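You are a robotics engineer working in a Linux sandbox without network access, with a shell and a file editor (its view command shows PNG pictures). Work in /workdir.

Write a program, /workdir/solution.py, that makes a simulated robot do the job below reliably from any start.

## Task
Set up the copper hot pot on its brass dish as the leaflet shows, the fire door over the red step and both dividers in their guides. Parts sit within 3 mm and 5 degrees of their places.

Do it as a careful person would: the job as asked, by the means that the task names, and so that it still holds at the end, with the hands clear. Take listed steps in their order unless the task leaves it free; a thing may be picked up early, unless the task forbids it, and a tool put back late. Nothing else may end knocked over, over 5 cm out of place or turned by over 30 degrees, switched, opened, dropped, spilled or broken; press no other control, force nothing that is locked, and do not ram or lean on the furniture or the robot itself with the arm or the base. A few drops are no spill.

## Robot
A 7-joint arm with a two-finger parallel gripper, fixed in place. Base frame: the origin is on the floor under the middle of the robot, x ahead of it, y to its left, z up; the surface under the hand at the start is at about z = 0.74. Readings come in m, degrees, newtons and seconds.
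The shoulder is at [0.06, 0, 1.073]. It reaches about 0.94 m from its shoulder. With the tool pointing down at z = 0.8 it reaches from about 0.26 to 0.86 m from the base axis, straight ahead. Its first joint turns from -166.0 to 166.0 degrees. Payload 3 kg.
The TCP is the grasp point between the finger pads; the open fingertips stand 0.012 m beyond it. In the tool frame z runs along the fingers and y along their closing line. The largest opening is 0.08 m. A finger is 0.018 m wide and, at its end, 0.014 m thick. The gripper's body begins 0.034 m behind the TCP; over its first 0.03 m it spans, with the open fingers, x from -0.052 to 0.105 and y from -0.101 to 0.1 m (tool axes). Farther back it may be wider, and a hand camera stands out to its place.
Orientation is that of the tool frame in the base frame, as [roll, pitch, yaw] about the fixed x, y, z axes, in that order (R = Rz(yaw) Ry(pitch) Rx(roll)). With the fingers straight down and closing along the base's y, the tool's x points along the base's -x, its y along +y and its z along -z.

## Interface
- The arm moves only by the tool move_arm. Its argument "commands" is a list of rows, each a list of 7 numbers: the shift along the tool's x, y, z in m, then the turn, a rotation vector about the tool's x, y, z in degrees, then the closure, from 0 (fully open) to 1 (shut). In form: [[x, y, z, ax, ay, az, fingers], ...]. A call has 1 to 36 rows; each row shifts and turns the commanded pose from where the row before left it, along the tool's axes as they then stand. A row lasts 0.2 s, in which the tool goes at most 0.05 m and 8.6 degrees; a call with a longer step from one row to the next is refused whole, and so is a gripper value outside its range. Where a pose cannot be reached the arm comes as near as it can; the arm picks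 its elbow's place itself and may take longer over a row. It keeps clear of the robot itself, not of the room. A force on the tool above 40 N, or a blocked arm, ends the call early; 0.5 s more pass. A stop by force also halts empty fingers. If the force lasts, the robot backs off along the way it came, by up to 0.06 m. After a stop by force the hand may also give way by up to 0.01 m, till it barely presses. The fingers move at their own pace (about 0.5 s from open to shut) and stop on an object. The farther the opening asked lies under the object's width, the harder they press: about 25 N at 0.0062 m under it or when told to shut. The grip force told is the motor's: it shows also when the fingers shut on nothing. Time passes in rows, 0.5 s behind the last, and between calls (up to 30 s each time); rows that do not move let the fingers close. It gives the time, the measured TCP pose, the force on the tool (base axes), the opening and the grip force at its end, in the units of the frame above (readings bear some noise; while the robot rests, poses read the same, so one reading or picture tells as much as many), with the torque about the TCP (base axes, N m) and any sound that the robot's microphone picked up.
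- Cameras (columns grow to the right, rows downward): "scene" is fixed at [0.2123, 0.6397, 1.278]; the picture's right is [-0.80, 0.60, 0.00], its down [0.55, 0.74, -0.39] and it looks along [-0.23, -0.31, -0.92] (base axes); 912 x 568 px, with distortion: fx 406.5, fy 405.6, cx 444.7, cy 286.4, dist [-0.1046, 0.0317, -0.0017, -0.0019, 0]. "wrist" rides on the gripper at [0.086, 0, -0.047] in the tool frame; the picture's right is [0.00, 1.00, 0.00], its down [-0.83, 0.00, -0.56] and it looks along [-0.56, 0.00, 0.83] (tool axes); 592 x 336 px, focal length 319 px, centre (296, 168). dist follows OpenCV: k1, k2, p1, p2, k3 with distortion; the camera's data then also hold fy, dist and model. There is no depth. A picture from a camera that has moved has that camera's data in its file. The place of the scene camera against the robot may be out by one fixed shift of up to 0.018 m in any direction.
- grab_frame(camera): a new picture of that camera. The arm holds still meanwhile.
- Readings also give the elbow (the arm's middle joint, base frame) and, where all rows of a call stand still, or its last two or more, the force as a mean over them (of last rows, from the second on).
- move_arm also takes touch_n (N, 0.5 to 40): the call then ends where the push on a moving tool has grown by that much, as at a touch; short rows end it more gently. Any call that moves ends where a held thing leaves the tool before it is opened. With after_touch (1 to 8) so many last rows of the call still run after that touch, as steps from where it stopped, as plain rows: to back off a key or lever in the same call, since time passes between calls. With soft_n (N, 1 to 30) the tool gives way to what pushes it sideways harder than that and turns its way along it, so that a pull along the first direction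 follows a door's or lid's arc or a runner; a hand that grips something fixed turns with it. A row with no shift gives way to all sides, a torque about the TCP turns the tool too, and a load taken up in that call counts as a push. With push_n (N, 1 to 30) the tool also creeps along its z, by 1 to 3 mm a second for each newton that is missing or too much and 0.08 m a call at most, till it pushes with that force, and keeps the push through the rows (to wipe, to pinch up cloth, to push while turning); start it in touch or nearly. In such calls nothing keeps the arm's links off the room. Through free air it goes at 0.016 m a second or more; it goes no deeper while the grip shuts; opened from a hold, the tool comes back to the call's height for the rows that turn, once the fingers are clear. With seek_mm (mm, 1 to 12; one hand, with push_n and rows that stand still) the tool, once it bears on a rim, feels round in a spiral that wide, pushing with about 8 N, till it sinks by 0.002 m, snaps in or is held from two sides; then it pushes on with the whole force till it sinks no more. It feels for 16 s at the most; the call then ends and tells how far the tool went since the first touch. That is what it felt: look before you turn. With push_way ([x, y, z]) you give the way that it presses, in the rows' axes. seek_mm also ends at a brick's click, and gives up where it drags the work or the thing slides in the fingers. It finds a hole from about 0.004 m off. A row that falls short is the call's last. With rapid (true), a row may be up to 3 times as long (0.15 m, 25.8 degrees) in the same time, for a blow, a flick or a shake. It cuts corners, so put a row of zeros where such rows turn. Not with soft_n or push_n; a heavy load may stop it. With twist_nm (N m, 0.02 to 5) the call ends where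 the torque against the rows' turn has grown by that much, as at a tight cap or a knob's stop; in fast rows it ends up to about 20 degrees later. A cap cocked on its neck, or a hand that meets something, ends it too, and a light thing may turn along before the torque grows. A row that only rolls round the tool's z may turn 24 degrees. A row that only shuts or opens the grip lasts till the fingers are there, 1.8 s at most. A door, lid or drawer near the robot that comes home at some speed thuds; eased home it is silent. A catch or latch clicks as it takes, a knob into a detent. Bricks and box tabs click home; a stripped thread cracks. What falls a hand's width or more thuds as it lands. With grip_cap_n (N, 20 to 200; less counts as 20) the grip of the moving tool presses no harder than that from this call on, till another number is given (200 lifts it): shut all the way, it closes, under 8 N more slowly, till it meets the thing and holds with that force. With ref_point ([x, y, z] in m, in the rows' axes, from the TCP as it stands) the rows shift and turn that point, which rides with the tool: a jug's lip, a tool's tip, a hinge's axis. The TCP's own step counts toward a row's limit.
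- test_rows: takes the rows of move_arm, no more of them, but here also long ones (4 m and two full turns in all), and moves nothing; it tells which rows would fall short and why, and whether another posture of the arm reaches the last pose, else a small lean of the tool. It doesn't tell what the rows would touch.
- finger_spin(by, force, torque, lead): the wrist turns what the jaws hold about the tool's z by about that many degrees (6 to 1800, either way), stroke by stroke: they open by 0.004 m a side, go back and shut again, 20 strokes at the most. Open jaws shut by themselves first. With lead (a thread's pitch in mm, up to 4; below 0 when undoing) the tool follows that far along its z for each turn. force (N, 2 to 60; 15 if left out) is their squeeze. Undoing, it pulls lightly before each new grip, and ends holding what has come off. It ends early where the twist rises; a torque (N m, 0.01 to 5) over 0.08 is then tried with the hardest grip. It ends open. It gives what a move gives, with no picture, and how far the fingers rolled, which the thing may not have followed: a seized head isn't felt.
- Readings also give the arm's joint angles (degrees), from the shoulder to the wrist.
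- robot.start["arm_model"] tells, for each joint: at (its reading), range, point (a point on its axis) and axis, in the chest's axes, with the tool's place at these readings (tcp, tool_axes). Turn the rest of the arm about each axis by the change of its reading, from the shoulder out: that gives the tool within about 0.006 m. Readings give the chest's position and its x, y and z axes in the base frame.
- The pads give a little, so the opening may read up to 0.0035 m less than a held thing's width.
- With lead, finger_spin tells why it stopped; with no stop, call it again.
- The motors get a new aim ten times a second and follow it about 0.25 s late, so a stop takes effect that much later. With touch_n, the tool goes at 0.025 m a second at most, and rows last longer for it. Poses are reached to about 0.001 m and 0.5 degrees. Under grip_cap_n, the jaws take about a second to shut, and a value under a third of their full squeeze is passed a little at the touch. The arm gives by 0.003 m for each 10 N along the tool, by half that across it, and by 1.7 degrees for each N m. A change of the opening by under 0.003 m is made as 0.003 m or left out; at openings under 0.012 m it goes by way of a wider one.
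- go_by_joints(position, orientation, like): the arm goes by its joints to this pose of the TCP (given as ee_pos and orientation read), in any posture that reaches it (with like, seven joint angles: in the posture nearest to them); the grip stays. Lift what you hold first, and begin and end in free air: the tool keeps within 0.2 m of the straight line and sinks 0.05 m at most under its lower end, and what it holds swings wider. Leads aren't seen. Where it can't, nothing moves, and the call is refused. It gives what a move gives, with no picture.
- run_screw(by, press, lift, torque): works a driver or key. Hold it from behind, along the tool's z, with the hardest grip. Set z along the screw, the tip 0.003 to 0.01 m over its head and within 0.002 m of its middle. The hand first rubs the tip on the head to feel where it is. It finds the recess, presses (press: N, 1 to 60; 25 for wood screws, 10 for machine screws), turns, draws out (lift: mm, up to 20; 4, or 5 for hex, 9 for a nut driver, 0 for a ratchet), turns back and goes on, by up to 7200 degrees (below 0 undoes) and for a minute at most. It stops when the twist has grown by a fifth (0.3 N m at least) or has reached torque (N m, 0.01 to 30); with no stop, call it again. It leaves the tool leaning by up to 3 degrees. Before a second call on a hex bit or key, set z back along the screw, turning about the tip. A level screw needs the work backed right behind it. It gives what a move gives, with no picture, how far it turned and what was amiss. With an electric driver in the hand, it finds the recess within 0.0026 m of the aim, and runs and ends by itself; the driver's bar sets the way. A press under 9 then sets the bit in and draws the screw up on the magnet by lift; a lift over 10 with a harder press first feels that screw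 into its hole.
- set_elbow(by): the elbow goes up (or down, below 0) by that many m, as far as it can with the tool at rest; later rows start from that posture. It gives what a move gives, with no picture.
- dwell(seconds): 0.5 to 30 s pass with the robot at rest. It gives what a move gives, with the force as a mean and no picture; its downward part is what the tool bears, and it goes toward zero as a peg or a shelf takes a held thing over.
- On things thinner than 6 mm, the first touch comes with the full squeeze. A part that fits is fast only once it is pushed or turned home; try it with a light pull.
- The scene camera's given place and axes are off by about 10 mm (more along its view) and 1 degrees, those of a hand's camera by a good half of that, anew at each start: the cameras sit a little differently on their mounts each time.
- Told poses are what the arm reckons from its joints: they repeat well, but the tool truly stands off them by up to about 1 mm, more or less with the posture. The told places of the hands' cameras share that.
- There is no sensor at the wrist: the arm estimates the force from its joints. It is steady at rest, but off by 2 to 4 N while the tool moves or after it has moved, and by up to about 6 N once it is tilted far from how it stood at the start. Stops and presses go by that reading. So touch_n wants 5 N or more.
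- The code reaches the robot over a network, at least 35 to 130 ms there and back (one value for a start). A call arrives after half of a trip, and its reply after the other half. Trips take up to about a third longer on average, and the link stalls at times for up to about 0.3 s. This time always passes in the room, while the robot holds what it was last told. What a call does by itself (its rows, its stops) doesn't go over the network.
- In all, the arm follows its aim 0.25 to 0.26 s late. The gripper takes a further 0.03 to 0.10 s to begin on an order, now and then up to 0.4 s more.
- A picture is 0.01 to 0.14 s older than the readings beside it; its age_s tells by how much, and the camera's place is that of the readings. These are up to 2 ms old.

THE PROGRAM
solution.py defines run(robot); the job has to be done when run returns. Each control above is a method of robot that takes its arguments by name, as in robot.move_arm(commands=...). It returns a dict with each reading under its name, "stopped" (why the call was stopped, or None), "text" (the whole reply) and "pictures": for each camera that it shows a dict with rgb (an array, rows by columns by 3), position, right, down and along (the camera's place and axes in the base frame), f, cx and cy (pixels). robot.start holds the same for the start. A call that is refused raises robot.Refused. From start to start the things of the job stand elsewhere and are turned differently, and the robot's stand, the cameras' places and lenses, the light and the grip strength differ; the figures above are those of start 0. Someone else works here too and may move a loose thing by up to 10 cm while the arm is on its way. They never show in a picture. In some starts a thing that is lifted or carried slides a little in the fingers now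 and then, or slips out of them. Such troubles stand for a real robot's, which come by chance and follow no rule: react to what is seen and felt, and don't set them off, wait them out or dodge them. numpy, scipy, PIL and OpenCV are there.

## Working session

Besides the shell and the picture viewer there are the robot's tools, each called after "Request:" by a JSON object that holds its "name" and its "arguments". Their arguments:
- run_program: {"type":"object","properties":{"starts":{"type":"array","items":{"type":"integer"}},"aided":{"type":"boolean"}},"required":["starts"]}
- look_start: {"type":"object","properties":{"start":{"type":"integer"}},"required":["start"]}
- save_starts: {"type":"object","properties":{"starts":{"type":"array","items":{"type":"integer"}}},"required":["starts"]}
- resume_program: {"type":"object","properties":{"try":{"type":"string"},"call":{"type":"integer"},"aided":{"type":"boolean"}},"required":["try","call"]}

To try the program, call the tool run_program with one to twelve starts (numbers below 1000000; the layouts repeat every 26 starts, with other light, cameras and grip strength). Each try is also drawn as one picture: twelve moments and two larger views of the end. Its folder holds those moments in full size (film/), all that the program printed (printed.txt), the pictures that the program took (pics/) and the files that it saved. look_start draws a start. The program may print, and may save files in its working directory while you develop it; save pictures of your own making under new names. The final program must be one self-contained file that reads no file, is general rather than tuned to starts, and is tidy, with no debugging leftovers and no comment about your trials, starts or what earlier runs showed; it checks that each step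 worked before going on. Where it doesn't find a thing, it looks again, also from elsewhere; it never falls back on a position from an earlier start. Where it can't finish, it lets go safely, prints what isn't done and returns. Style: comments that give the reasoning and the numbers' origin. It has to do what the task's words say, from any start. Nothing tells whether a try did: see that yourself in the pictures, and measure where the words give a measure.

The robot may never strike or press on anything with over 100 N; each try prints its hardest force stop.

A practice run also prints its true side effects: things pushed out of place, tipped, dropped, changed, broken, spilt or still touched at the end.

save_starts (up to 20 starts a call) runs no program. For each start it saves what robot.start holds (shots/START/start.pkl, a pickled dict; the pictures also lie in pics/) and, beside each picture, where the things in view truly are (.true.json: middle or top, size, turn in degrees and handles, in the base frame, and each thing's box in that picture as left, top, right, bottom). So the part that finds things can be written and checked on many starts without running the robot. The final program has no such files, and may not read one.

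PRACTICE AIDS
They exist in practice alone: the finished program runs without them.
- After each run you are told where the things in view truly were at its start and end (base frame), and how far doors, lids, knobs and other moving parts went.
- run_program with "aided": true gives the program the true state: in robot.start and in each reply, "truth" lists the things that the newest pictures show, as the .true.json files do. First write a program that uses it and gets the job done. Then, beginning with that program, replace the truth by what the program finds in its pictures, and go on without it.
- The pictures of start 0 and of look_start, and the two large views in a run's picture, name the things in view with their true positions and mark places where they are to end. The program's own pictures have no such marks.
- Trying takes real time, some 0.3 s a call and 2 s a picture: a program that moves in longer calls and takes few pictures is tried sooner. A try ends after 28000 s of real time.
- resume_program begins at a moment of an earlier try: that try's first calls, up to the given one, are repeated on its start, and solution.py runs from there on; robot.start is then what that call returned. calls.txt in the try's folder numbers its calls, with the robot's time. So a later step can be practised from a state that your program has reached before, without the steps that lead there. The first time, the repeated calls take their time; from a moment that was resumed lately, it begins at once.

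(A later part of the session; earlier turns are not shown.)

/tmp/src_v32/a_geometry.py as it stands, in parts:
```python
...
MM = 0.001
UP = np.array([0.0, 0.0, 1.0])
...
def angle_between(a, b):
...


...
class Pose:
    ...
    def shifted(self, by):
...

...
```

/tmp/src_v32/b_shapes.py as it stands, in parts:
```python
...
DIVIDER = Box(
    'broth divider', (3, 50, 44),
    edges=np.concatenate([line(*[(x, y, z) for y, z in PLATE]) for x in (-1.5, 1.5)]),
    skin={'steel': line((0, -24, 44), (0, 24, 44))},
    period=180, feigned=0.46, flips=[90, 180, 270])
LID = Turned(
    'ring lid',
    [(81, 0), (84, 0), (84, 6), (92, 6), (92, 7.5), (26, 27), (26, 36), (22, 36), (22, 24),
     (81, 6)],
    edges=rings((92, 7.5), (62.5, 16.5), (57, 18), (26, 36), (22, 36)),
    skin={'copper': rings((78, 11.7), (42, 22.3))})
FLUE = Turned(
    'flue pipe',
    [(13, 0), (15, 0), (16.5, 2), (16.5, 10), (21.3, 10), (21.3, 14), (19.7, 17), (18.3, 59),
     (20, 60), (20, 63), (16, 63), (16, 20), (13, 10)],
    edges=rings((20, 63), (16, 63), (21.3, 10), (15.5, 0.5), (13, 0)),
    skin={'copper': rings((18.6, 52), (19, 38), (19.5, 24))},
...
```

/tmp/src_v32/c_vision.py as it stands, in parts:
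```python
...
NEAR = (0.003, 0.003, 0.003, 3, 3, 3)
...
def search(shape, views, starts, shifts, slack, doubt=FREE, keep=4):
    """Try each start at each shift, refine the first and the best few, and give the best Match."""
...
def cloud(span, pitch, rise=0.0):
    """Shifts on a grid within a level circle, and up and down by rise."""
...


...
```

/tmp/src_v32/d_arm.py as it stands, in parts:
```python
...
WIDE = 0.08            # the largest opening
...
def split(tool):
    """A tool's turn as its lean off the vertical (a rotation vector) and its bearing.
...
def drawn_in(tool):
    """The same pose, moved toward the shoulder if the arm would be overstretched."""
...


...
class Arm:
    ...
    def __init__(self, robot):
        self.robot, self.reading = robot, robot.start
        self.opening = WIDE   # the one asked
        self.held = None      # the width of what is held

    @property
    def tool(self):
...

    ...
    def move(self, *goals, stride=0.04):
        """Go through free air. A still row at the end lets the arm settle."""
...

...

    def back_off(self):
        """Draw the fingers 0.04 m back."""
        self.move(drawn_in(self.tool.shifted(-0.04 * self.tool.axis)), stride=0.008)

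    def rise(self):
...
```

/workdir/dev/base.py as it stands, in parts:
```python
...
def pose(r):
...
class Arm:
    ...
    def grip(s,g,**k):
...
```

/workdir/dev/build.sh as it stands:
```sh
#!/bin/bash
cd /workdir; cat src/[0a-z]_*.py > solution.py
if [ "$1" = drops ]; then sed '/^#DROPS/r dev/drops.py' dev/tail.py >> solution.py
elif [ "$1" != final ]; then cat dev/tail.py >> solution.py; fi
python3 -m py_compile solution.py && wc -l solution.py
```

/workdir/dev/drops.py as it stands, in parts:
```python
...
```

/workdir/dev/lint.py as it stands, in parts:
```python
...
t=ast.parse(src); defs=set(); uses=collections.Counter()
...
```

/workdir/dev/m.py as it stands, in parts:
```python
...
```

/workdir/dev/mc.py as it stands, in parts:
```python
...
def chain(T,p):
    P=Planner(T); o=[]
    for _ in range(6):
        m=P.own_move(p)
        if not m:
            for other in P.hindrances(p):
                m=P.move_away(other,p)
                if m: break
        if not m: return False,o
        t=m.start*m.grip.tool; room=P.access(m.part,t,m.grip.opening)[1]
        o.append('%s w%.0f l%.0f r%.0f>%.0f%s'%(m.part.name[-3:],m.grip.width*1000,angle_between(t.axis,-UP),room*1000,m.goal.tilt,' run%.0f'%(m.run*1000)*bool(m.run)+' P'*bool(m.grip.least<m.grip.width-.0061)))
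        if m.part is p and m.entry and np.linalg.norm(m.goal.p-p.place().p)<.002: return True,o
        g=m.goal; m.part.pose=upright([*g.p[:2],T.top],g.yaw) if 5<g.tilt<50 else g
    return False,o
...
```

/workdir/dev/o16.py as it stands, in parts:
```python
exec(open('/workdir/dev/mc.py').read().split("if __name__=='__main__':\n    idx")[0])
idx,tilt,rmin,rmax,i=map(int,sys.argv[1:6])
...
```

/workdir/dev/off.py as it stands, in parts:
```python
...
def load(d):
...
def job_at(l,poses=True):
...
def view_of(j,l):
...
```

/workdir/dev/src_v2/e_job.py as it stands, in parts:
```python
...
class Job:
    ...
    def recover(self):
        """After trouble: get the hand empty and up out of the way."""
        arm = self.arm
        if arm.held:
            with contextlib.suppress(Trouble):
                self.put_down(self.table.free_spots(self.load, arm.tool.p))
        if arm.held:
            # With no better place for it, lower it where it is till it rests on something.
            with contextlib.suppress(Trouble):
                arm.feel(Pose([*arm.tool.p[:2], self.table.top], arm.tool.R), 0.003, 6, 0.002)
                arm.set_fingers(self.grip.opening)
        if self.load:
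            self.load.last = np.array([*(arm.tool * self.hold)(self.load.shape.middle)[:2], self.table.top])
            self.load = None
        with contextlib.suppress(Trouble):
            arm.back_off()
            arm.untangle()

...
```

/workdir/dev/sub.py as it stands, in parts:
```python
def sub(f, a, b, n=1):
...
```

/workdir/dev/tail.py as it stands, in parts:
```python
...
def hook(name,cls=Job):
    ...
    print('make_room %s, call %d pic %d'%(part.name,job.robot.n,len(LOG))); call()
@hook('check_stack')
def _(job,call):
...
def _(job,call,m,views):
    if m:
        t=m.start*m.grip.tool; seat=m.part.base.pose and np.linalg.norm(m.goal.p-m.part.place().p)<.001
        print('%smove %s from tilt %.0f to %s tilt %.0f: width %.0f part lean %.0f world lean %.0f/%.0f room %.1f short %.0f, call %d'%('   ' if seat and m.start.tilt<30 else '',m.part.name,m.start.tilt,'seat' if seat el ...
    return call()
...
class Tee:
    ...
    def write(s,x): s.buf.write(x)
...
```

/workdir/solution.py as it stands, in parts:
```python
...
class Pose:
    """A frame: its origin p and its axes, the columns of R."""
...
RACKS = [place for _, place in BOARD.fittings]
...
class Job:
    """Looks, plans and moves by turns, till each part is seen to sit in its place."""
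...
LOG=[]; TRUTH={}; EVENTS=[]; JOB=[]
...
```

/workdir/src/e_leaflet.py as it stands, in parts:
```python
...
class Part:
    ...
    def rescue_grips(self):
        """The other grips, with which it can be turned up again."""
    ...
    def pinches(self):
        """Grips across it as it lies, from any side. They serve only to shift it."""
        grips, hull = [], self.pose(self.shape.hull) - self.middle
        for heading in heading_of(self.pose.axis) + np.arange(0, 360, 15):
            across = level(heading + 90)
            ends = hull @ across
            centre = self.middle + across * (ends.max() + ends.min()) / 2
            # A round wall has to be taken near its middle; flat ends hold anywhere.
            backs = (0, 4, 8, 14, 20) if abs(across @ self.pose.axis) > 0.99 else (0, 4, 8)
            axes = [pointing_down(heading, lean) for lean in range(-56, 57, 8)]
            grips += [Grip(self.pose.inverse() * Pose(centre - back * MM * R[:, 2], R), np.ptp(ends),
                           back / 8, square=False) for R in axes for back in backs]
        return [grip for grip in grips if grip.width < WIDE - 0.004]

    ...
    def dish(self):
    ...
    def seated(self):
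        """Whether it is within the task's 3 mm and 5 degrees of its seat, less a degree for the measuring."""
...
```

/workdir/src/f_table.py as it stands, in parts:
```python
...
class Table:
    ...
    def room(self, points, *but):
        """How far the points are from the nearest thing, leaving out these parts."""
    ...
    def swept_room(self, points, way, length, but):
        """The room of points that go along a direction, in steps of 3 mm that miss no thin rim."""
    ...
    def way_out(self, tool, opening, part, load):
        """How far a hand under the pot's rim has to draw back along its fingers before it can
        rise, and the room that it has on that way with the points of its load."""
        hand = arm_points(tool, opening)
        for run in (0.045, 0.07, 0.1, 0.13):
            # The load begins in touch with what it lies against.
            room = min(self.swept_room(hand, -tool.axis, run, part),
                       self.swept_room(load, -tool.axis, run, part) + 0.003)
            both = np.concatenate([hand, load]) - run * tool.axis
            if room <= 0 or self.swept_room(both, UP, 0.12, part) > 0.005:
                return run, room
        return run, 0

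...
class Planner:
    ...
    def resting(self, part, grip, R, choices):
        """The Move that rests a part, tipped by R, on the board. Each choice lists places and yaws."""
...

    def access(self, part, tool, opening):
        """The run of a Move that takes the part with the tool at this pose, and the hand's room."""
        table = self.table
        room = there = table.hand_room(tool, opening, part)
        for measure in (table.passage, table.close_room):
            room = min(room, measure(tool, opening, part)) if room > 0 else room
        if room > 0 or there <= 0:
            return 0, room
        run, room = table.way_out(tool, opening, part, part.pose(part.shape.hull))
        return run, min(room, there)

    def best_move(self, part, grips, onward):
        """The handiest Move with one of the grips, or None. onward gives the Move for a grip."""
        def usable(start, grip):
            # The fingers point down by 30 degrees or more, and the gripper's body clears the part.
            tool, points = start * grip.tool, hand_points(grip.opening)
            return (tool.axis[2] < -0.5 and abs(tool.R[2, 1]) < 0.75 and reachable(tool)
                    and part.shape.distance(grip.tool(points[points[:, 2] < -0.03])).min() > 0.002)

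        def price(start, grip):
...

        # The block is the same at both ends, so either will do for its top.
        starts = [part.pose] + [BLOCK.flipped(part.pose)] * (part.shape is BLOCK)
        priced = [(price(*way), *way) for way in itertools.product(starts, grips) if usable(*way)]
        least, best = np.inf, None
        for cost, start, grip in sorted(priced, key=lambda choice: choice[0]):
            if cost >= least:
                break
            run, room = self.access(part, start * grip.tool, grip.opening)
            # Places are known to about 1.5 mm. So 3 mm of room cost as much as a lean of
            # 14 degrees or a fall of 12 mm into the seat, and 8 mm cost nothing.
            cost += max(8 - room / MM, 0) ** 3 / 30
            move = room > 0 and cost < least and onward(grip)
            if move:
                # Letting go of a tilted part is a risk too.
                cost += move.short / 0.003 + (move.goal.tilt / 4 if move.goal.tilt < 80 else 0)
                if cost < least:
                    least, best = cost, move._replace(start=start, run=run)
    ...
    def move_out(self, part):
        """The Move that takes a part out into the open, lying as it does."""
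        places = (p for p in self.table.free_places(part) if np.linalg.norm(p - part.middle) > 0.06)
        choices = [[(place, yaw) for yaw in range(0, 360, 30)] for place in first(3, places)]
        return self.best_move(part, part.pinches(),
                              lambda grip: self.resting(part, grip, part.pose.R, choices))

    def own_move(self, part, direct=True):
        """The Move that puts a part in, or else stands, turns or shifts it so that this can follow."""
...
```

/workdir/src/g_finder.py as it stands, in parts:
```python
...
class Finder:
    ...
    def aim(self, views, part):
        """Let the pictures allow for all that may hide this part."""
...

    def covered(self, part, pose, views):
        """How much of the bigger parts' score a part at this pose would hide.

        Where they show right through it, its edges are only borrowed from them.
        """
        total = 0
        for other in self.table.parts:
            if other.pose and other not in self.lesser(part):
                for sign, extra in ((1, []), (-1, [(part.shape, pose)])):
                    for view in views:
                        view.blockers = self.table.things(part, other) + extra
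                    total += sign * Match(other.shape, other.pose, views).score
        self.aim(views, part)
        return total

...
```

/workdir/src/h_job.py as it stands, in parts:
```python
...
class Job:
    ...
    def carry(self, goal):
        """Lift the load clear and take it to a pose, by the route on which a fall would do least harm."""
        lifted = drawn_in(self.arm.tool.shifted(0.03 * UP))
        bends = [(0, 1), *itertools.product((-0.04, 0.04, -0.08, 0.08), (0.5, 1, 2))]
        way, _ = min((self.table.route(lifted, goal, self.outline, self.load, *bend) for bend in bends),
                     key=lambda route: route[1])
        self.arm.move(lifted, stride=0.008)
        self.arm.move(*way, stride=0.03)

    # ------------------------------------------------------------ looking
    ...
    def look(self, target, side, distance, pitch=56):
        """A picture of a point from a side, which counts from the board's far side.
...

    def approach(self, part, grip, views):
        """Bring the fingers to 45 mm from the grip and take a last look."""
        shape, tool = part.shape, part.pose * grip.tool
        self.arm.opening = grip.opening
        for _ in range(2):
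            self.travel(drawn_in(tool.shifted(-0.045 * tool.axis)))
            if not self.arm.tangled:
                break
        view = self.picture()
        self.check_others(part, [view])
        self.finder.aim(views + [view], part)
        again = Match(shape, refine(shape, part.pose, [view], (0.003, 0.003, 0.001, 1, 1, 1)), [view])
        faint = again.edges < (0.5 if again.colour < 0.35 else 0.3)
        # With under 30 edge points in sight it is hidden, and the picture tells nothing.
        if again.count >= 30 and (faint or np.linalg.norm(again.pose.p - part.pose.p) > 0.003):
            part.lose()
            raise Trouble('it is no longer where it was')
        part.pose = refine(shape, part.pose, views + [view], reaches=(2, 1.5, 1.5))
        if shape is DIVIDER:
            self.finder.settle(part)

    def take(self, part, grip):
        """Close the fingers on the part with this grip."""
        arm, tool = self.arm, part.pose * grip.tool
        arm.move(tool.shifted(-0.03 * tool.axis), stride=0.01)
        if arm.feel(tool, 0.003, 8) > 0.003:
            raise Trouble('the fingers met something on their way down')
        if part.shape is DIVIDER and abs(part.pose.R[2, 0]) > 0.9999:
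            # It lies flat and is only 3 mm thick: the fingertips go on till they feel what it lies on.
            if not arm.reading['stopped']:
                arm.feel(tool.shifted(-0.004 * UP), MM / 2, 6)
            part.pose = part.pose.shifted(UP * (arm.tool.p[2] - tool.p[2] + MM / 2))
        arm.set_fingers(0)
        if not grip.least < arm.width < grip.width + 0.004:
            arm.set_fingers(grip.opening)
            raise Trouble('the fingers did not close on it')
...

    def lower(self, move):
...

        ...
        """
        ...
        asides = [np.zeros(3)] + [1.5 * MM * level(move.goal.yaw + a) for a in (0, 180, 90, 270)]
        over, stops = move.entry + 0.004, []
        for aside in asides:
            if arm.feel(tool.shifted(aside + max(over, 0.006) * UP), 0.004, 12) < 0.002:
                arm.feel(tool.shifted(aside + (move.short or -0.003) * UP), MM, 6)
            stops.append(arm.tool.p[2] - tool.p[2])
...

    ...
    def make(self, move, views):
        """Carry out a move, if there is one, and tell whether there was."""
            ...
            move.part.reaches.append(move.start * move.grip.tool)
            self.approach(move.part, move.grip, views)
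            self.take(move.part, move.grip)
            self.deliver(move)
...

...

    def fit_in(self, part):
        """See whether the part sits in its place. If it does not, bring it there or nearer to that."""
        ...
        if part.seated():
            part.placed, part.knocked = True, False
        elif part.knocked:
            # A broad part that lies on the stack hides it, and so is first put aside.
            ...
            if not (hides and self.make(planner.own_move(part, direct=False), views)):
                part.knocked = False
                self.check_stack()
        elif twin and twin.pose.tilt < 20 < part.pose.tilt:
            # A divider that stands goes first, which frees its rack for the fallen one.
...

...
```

```bash
cd /workdir && python3 - <<'E'
import sys; sys.path.insert(0,'dev')
from sub import sub
sub('e_leaflet.py','''        return [grip for grip in grips if grip.width < WIDE - 0.004]''','''        return [grip for grip in grips if grip.width < WIDE - 0.004 and self.shape is not DIVIDER]''')
sub('e_leaflet.py','''"""Grips across it as it lies, from any side. They serve only to shift it."""''','''"""Grips across a round part as it lies, from any side. They serve only to shift it."""''')
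sub('f_table.py','self.swept_room(both, UP, 0.12, part) > 0.005','self.swept_room(both, UP, 0.12, part) > 0.01')
sub('d_arm.py','''    def back_off(self):
        """Draw the fingers 0.04 m back."""
        self.move(drawn_in(self.tool.shifted(-0.04 * self.tool.axis)), stride=0.008)''','''    def back_off(self):
        """Draw the fingers back, by 0.04 m at least."""
        run, self.run = max(self.run, 0.04), 0
        self.move(drawn_in(self.tool.shifted(-run * self.tool.axis)), stride=0.008)''')
sub('d_arm.py','''        self.held = None      # the width of what is held
''','''        self.held = None      # the width of what is held
        self.run = 0          # how far the hand has to draw back before it can rise
''')
sub('h_job.py','''        lifted = drawn_in(self.arm.tool.shifted(0.03 * UP))
''','''        arm = self.arm
        lifted = drawn_in(arm.tool.shifted(-arm.run * arm.tool.axis if arm.run else 0.03 * UP))
''')
sub('h_job.py','''        self.arm.move(lifted, stride=0.008)
        self.arm.move(*way, stride=0.03)''','''        arm.move(lifted, stride=0.008)
        arm.run = 0
        arm.move(*way, stride=0.03)''')
sub('h_job.py','''    def approach(self, part, grip, views):
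        """Bring the fingers to 45 mm from the grip and take a last look."""''','''    def approach(self, part, grip, run, views):
        """Bring the fingers to 45 mm from the grip, or to the start of their run, and take a last look."""''')
sub('h_job.py','tool.shifted(-0.045 * tool.axis)))\n            if not','tool.shifted(-max(run, 0.045) * tool.axis)))\n            if not')
sub('h_job.py','''            self.approach(move.part, move.grip, views)
''','''            self.approach(move.part, move.grip, move.run, views)
            self.arm.run = move.run
''')
sub('h_job.py','''        over, stops = move.entry + 0.004, []
''','''        over, stops = move.entry + 0.004, []
        # On the open board it goes on till it touches. A seat is not pressed, lest the stack shift.
        deepest = move.short if move.entry or move.short else -0.003
''')
sub('h_job.py','(move.short or -0.003) * UP','deepest * UP')
sub('h_job.py','''    def fit_in(self, part):''','''    def uncover_lid(self, flue, views):
        """Take the flue off again if it has pushed the lid from its place, and tell whether it had."""
        table = self.table
        lid = next(part for part in table.parts if part.shape is LID)
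        if not lid.placed:
            return False
        lid.pose = self.finder.follow(lid, views)
        # That is the task's 3 mm, less 0.3 mm for the measuring.
        if lid.seated() or np.linalg.norm((lid.pose.p - table.dish.pose.p)[:2]) < 2.7 * MM:
            return False
        lid.base.pose = self.finder.follow(lid.base, views)
        lid.placed = not self.make(self.planner.own_move(flue, direct=False), views)
        return not lid.placed

    def fit_in(self, part):''')
sub('h_job.py','''            part.placed, part.knocked = True, False
        elif part.knocked:''','''            part.knocked = False
            part.placed = not (part.shape is FLUE and self.uncover_lid(part, views))
        elif part.knocked:''')
sub('g_finder.py','''    def covered(self, part''','''    def follow(self, part, views):
        """The pose of a part that may have slid by a few mm."""
        self.aim(views, part)
        match = search(part.shape, views, [part.pose], cloud(5 * MM, MM, MM), MM, NEAR)
        return match.pose if match.believable else part.pose

    def covered(self, part''')
s=open('dev/tail.py').read()
s=s.replace("room %.1f short %.0f, call %d'%(","room %.1f short %.0f run %.0f, call %d'%(").replace("m.short*1000,job.robot.n)","m.short*1000,m.run*1000,job.robot.n)")
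s=s.replace("@hook('check_stack')","""@hook('uncover_lid')
def _(job,call,f,v):
    r=call(); print('UNCOVER' if r else '   uncover',(job.table.parts[8].pose.p-job.table.dish.pose.p)*1000); return r
@hook('check_stack')""")
open('dev/tail.py','w').write(s)
E
python3 dev/lint.py; dev/build.sh
cat > dev/o17.py <<'E'
exec(open('/workdir/dev/off.py').read())
for run,i,k in (('032_start1048',62,9),('032_start1026',76,10)):
    L=load('/workdir/runs/'+run); j=job_at(L[i]); p=j.parts[k]; t0=time.time(); m=j.planner.own_move(p); t=m.start*m.grip.tool
    print(run,m.grip.width,m.run,m.goal.tilt,angle_between(t.axis,-UP),split(t)[1],j.planner.access(p,t,m.grip.opening),time.time()-t0)
L=load('/workdir/runs/032_start1029'); j=job_at(L[59]); j.parts[9].placed=False; vs=[view_of(j,L[k]) for k in (57,58)]
j.make=lambda m,v: print(m and (m.goal.p,m.grip.lean,m.run)) or True
print(j.uncover_lid(j.parts[9],vs),[(p.pose.p-j.dish.pose.p)*1000 for p in (j.parts[5],j.parts[8])])
E
python3 dev/o17.py; grep -n "^19[3-4] \|^26[0-1] " runs/032_start1048/calls.txt runs/032_start1026/calls.txt
```

```text
unused []
2149 solution.py
032_start1048 0.06967854373528058 0 91.87874502310922 32.00000000018341 36.734745859608694 (0, np.float32(0.0050000004)) 3.8706555366516113
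032_start1026 0.042 0.1 126.99999999973083 15.56318105817022 -0.9435304434895215 (0.1, np.float64(0.002366572381324065)) 21.794515371322632
(array([0.3, 0.5, 0.8]), 0.00011459665254114654, 0)
True [array([ 2.3,  0.4, 58.7]), array([  3.7,  -0.1, 116.7])]
runs/032_start1048/calls.txt:193:193 469.7 s move_arm
runs/032_start1048/calls.txt:194:194 471.5 s move_arm
runs/032_start1048/calls.txt:260:260 671.9 s grab_frame
runs/032_start1048/calls.txt:261:261 679.0 s move_arm
runs/032_start1026/calls.txt:193:193 472.7 s move_arm
runs/032_start1026/calls.txt:194:194 472.8 s grab_frame
runs/032_start1026/calls.txt:260:260 623.1 s move_arm
runs/032_start1026/calls.txt:261:261 623.1 s grab_frame
```

```bash
cd /workdir && python3 - <<'E'
import sys; sys.path.insert(0,'dev')
from sub import sub
sub('e_leaflet.py','''"""Grips across a round part as it lies, from any side. They serve only to shift it."""
''','''"""Grips across it as it lies, from any side. They serve only to shift it."""
        if self.shape is DIVIDER:
            return self.rescue_grips()
''')
sub('e_leaflet.py',' and self.shape is not DIVIDER]',']')
sub('f_table.py','''    def access(self, part, tool, opening):
        """The run of a Move that takes the part with the tool at this pose, and the hand's room."""''','''    def access(self, part, tool, opening, spare):
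        """The run of a Move that takes the part with the tool at this pose, and the hand's room.
        A run has to pass all things by spare."""''')
sub('f_table.py','return run, min(room, there)','return run, min(room, there) * (room > spare)')
sub('f_table.py','def best_move(self, part, grips, onward):','def best_move(self, part, grips, onward, spare=0.004):')
sub('f_table.py','grip.tool, grip.opening)\n            # Places','grip.tool, grip.opening, spare)\n            # Places')
sub('f_table.py','lambda grip: self.resting(part, grip, part.pose.R, choices))','lambda grip: self.resting(part, grip, part.pose.R, choices), spare=0)')
sub('h_job.py','''        arm.move(tool.shifted(-0.03 * tool.axis), stride=0.01)
''','''        if not arm.run:
            arm.move(tool.shifted(-0.03 * tool.axis), stride=0.01)
''')
for f in ('dev/mc.py','dev/o17.py'):
    s=open(f).read().replace("m.grip.opening)[1]","m.grip.opening,0)[1]").replace("access(p,t,m.grip.opening)","access(p,t,m.grip.opening,0)"); open(f,'w').write(s)
E
python3 dev/lint.py; dev/build.sh; python3 dev/o17.py; cat dev/tail.py | grep -n "class Proxy" -A3; grep -n "def work" -A14 src/h_job.py | head -3
```

```text
unused []
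2153 solution.py
032_start1048 0.06967854373528058 0 91.87874502310922 32.00000000018341 36.734745859608694 (0, np.float32(0.0050000004)) 4.2886693477630615
032_start1026 0.042 0.1 126.99999999973083 15.56318105817022 -0.9435304434895215 (0.1, np.float64(0.002366572381324065)) 21.572784423828125
(array([0.3, 0.5, 0.8]), 0.00011459665254114654, 0)
True [array([ 2.3,  0.4, 58.7]), array([  3.7,  -0.1, 116.7])]
7:class Proxy:
8-    def __init__(s,r): s.r=r; s.start=r.start; s.Refused=r.Refused; s.t=0; s.n=0
9-    def __getattr__(s,k):
10-        f=getattr(s.r,k)
356:    def work(self):
357-        """Work through the leaflet till all is in place, or a part has had all its tries."""
358-        if not any(self.attempt(DISH.name, self.get_bearings) for _ in range(3)):
```

```bash
cd /workdir && cat > dev/resume.py <<'E'
# resume.py run picture [extra]: builds solution.py with the job's state at that picture; prints the call
import pickle,sys,subprocess,numpy as np
L=pickle.load(open('/workdir/runs/'+sys.argv[1]+'/log.pkl','rb')); l=L[int(sys.argv[2])]
tl=lambda p: p and [np.array(a).tolist() for a in p]
subprocess.run(['/workdir/dev/build.sh'])
st=dict(slip=tl(l['slip']),wood=np.array(l['wood']).tolist(),board=tl(l['board']),parts=[(tl(p),bool(k)) for _,p,k in l['parts']])
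open('/workdir/solution.py','a').write('''
ST=%r
def _restore(job):
    P=lambda p: p and Pose(np.array(p[0]),np.array(p[1])); T=job.table
    job.optics.slip=P(ST['slip']); job.optics.wood=np.array(ST['wood']); T.board=P(ST['board']); T.racks=[T.board*r for r in RACKS]
    for p,(pose,placed) in zip(T.parts,ST['parts']): p.pose=P(pose); p.placed=placed; p.seatings=int(placed)
    JOB[:]=[job]; LOG.append(dict(truth=[],name='',part='',wood=ST['wood']))
    exec(%r)
    return True
Job.get_bearings=_restore
'''%(st,sys.argv[3] if len(sys.argv)>3 else ''))
print('call',l['call'])
E
python3 dev/resume.py 032_start1048 59
```

```text
2153 solution.py
call 210
```

Request:
{"name": "resume_program", "arguments": {"try": "032_start1048", "call": 209, "aided": true}}

```text
start 1048: the program ran to its end; ended at 693 s after 77 calls; force stops 1, the hardest at 40 N; side effects: none; picture: runs/033_start1048/film.png
truly, at the start (base frame, m): fuel holder middle [0.062, 0.555, 0.763], turned 0.0 degrees; fuel block middle [0.228, 0.578, 0.766], turned -69.0 degrees; burner ring middle [0.21, 0.492, 0.761], turned -19.0 degrees; fire stand middle [-0.091, 0.56, 0.783], turned 14.0 degrees; copper pot middle [0.03, 0.741, 0.803], turned 0.0 degrees; broth divider middle [0.492, 0.56, 0.774], turned 0.0 degrees; broth divider middle [0.572, 0.56, 0.774], turned 0.0 degrees; ring lid middle [0.526, 0.758, 0.77], turned 107.0 degrees; flue pipe middle [0.393, 0.585, 0.783], turned 114.0 degrees; damper cap middle [0.318, 0.57, 0.766], turned 98.0 degrees
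truly, at the end (base frame, m): copper pot middle [0.263, 0.718, 0.862], turned 2.0 degrees; ring lid middle [0.263, 0.719, 0.887], turned 136.0 degrees; flue pipe middle [0.263, 0.719, 0.934], turned 147.0 degrees; damper cap middle [0.263, 0.72, 0.973], turned 98.0 degrees; bamboo board middle [0.262, 0.675, 0.752], turned 0.0 degrees
move flue pipe from tilt 92 to board tilt 92: width 70 part lean 84 world lean 32/32 room 7.5 short 0 run 0, call 4
seek flue pipe, call 19 pic 6
move flue pipe from tilt 95 to board tilt 12: width 39 part lean 72 world lean 23/60 room 8.1 short 0 run 0, call 27
The hot pot is set up.
cpu 24 s, 21 pictures
```

```bash
cd /workdir && cat runs/033_start1048/full.txt | cut -c1-160; python3 - <<'E'
import pickle
L=pickle.load(open('/workdir/runs/033_start1048/log.pkl','rb'))
for i,l in enumerate(L):
    t={x['name']:x for x in l['truth']}
    if 'copper pot' in t: print(i,l['name'],l['call'],*[(n[-3:],t[n]['centre'],t[n]['yaw']) for n in ('copper pot','brass dish','flue pipe') if n in t])
E
python3 dev/m.py 3 .66 033_start1048:1,3,4,5,6,7
```

```text
== flue pipe  call 0 pic 1 t=0
   locate   flue pipe     err [ 0.8 -0.2 -0.3] tilt 91.7/92 e0.74 c0.93 s1.00
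move flue pipe from tilt 92 to board tilt 92: width 70 part lean 84 world lean 32/32 room 7.5 short 0 run 0, call 4
   feel take: short 1.5 lean 32 bearing 37 [0.6, -1.5, 1.1]
   width 53.4
   feel lower: short 2.8 lean 33 bearing 48 [0.4, -2.0, 1.6]
== flue pipe  call 15 pic 4 t=553
seek flue pipe, call 19 pic 6
   seek     flue pipe     err [-0.  -0.9  1.1] tilt 94.5/95
   locate   flue pipe     err [ 0.1 -0.2  0.1] tilt 95.1/95 e0.68 c0.76 s1.00
move flue pipe from tilt 95 to board tilt 12: width 39 part lean 72 world lean 23/60 room 8.1 short 0 run 0, call 27
   feel take: short 0.6 lean 23 bearing -31 [-0.2, -2.1, -0.8]
   width 39.8
   feel lower: short 2.0 lean 60 bearing 81 [1.8, -2.0, 1.8]
== flue pipe  call 38 pic 11 t=608
   locate   flue pipe     err [-0.2  0.2  0.8] tilt 0.2/0 e0.64 c0.83 s1.00
   move flue pipe from tilt 0 to seat tilt 0: width 38 part lean 0 world lean 0/0 room 29.2 short 0 run 0, call 42
   feel take: short 0.8 lean 0 bearing 19 [0.8, -0.5, 0.3]
   width 39.2
   feel lower: short 1.3 lean 0 bearing 21 [-2.2, 1.1, 0.3]
== flue pipe  call 53 pic 14 t=642
   locate   flue pipe     err [0.3 0.2 0.6] tilt 0.2/0 e0.65 c1.00 s1.00
   off place [ 0.8  0.3 -0.2] tilt 0.2 rel dish [  1.    0.5 150.2]
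   uncover [  0.5  -0.6 116.7]
== damper cap  call 57 pic 16 t=649
   locate   damper cap    err [ 0.3 -0.3  1.5] tilt 1.0/0 e0.59 c0.85 s0.99
   move damper cap from tilt 1 to seat tilt 0: width 16 part lean 0 world lean 1/0 room 14.9 short 0 run 0, call 61
   feel take: short 0.9 lean 2 bearing 25 [-0.3, -0.9, -0.2]
   width 15.8
   feel lower: short 0.7 lean 0 bearing 17 [-0.1, -0.1, 1.3]
== damper cap  call 72 pic 19 t=684
   locate   damper cap    err [ 0.4 -0.5  1.4] tilt 0.9/0 e0.57 c0.86 s0.99
   off place [ 0.6 -0.4  0.2] tilt 0.9 rel dish [  0.9  -0.  206.9]
The hot pot is set up.
1 locate 2 ('pot', [0.262, 0.721, 0.862], 4.0) ('ish', [0.262, 0.72, 0.76], 0.0) ('ipe', [0.291, 0.616, 0.773], 122.0)
2 locate 4 ('pot', [0.262, 0.721, 0.862], 4.0) ('ish', [0.262, 0.72, 0.76], 0.0) ('ipe', [0.291, 0.616, 0.773], 122.0)
3 approach 6 ('pot', [0.262, 0.721, 0.862], 4.0) ('ish', [0.262, 0.72, 0.76], 0.0) ('ipe', [0.291, 0.616, 0.773], 122.0)
4 locate 17 ('pot', [0.261, 0.721, 0.862], 3.0) ('ish', [0.262, 0.72, 0.76], 0.0) ('ipe', [0.088, 0.513, 0.772], -56.0)
5 locate 19 ('pot', [0.261, 0.721, 0.862], 3.0) ('ish', [0.262, 0.72, 0.76], 0.0) ('ipe', [0.088, 0.513, 0.772], -56.0)
6 seek 21 ('pot', [0.261, 0.721, 0.862], 3.0) ('ish', [0.262, 0.72, 0.76], 0.0) ('ipe', [0.088, 0.513, 0.772], -56.0)
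7 seek 23 ('pot', [0.261, 0.721, 0.862], 3.0) ('ish', [0.262, 0.72, 0.76], 0.0) ('ipe', [0.088, 0.513, 0.772], -56.0)
8 locate 25 ('pot', [0.261, 0.721, 0.862], 3.0) ('ish', [0.262, 0.72, 0.76], 0.0) ('ipe', [0.088, 0.513, 0.772], -56.0)
9 locate 27 ('pot', [0.261, 0.721, 0.862], 3.0) ('ish', [0.262, 0.72, 0.76], 0.0) ('ipe', [0.088, 0.513, 0.772], -56.0)
10 approach 29 ('pot', [0.261, 0.721, 0.862], 3.0) ('ish', [0.262, 0.72, 0.76], 0.0) ('ipe', [0.088, 0.513, 0.772], -56.0)
11 locate 40 ('pot', [0.261, 0.721, 0.862], 3.0) ('ish', [0.262, 0.72, 0.76], 0.0) ('ipe', [0.075, 0.555, 0.783], 157.0)
12 locate 42 ('pot', [0.261, 0.721, 0.862], 3.0) ('ish', [0.262, 0.72, 0.76], 0.0) ('ipe', [0.075, 0.555, 0.783], 157.0)
13 approach 44 ('pot', [0.261, 0.721, 0.862], 3.0) ('ish', [0.262, 0.72, 0.76], 0.0) ('ipe', [0.075, 0.555, 0.783], 157.0)
14 locate 55 ('pot', [0.262, 0.72, 0.862], 3.0) ('ish', [0.262, 0.72, 0.76], 0.0) ('ipe', [0.263, 0.72, 0.934], 148.0)
15 locate 57 ('pot', [0.262, 0.72, 0.862], 3.0) ('ish', [0.262, 0.72, 0.76], 0.0) ('ipe', [0.263, 0.72, 0.934], 148.0)
16 locate 59 ('pot', [0.262, 0.72, 0.862], 3.0) ('ish', [0.262, 0.72, 0.76], 0.0) ('ipe', [0.263, 0.72, 0.934], 148.0)
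17 locate 61 ('pot', [0.262, 0.72, 0.862], 3.0) ('ish', [0.262, 0.72, 0.76], 0.0) ('ipe', [0.263, 0.72, 0.934], 148.0)
18 approach 63 ('pot', [0.262, 0.72, 0.862], 3.0) ('ish', [0.262, 0.72, 0.76], 0.0) ('ipe', [0.263, 0.72, 0.934], 148.0)
19 locate 74 ('pot', [0.263, 0.718, 0.862], 2.0) ('ish', [0.262, 0.72, 0.76], 0.0) ('ipe', [0.263, 0.719, 0.934], 147.0)
20 locate 76 ('pot', [0.263, 0.718, 0.862], 2.0) ('ish', [0.262, 0.72, 0.76], 0.0) ('ipe', [0.263, 0.719, 0.934], 147.0)
```

View /tmp/a.png

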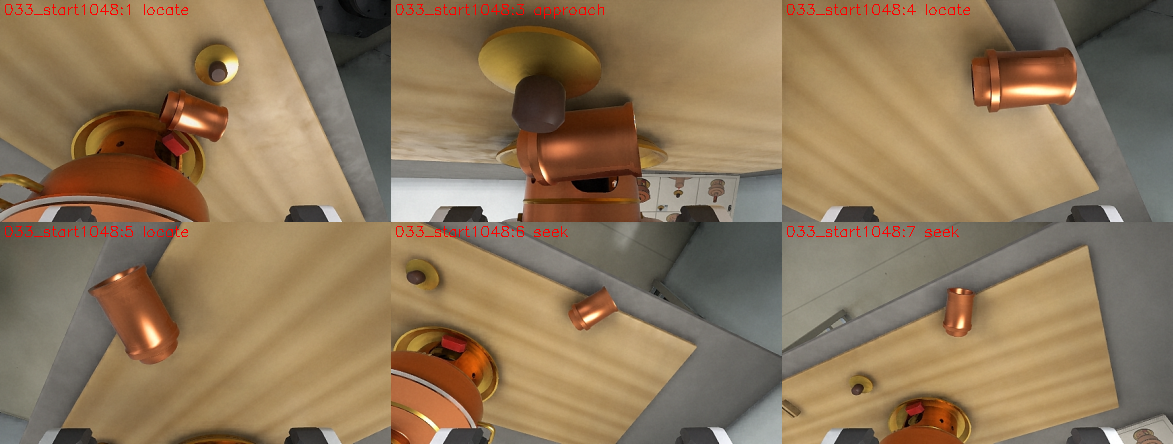

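```bash
cd /workdir && ls && ls src dev && wc -l src/* && cat dev/build.sh && ls runs | tail -20
```

```text
__pycache__
dev
pics
runs
shots
solution.py
src
start0
dev:
base.py
build.sh
cache
cal0.py
col.py
crop.py
drops.py
e_job_old.py
fk.py
geo.py
lg.py
lids.py
lint.py
m.py
mc.py
mont.py
o1.py
o10.py
o11.py
o12.py
o13.py
o14.py
o15.py
o16.py
o17.py
o1b.py
o2.py
o3.py
o4.py
o5.py
o6.py
o7.py
o8.py
o9.py
off.py
rect.py
resume.py
rz.py
seats.py
side.py
src_v1
src_v2
sub.py
t1.py
tail.py
tail_full.py
tail_survey.py
vt.py

src:
0_doc.py
a_geometry.py
b_shapes.py
c_vision.py
d_arm.py
e_leaflet.py
f_table.py
g_finder.py
h_job.py
     9 src/0_doc.py
    95 src/a_geometry.py
   246 src/b_shapes.py
   339 src/c_vision.py
   227 src/d_arm.py
   183 src/e_leaflet.py
   353 src/f_table.py
   217 src/g_finder.py
   376 src/h_job.py
  2045 total
#!/bin/bash
cd /workdir; cat src/[0a-z]_*.py > solution.py
if [ "$1" = drops ]; then sed '/^#DROPS/r dev/drops.py' dev/tail.py >> solution.py
elif [ "$1" != final ]; then cat dev/tail.py >> solution.py; fi
python3 -m py_compile solution.py && wc -l solution.py
029_start214
030_start1015
030_start1016
030_start1017
030_start1018
030_start1019
030_start1020
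031_start1021
031_start1022
031_start1023
031_start1024
032_start1025
032_start1026
032_start1027
032_start1028
032_start1029
032_start1030
032_start1031
032_start1048
033_start1048
```

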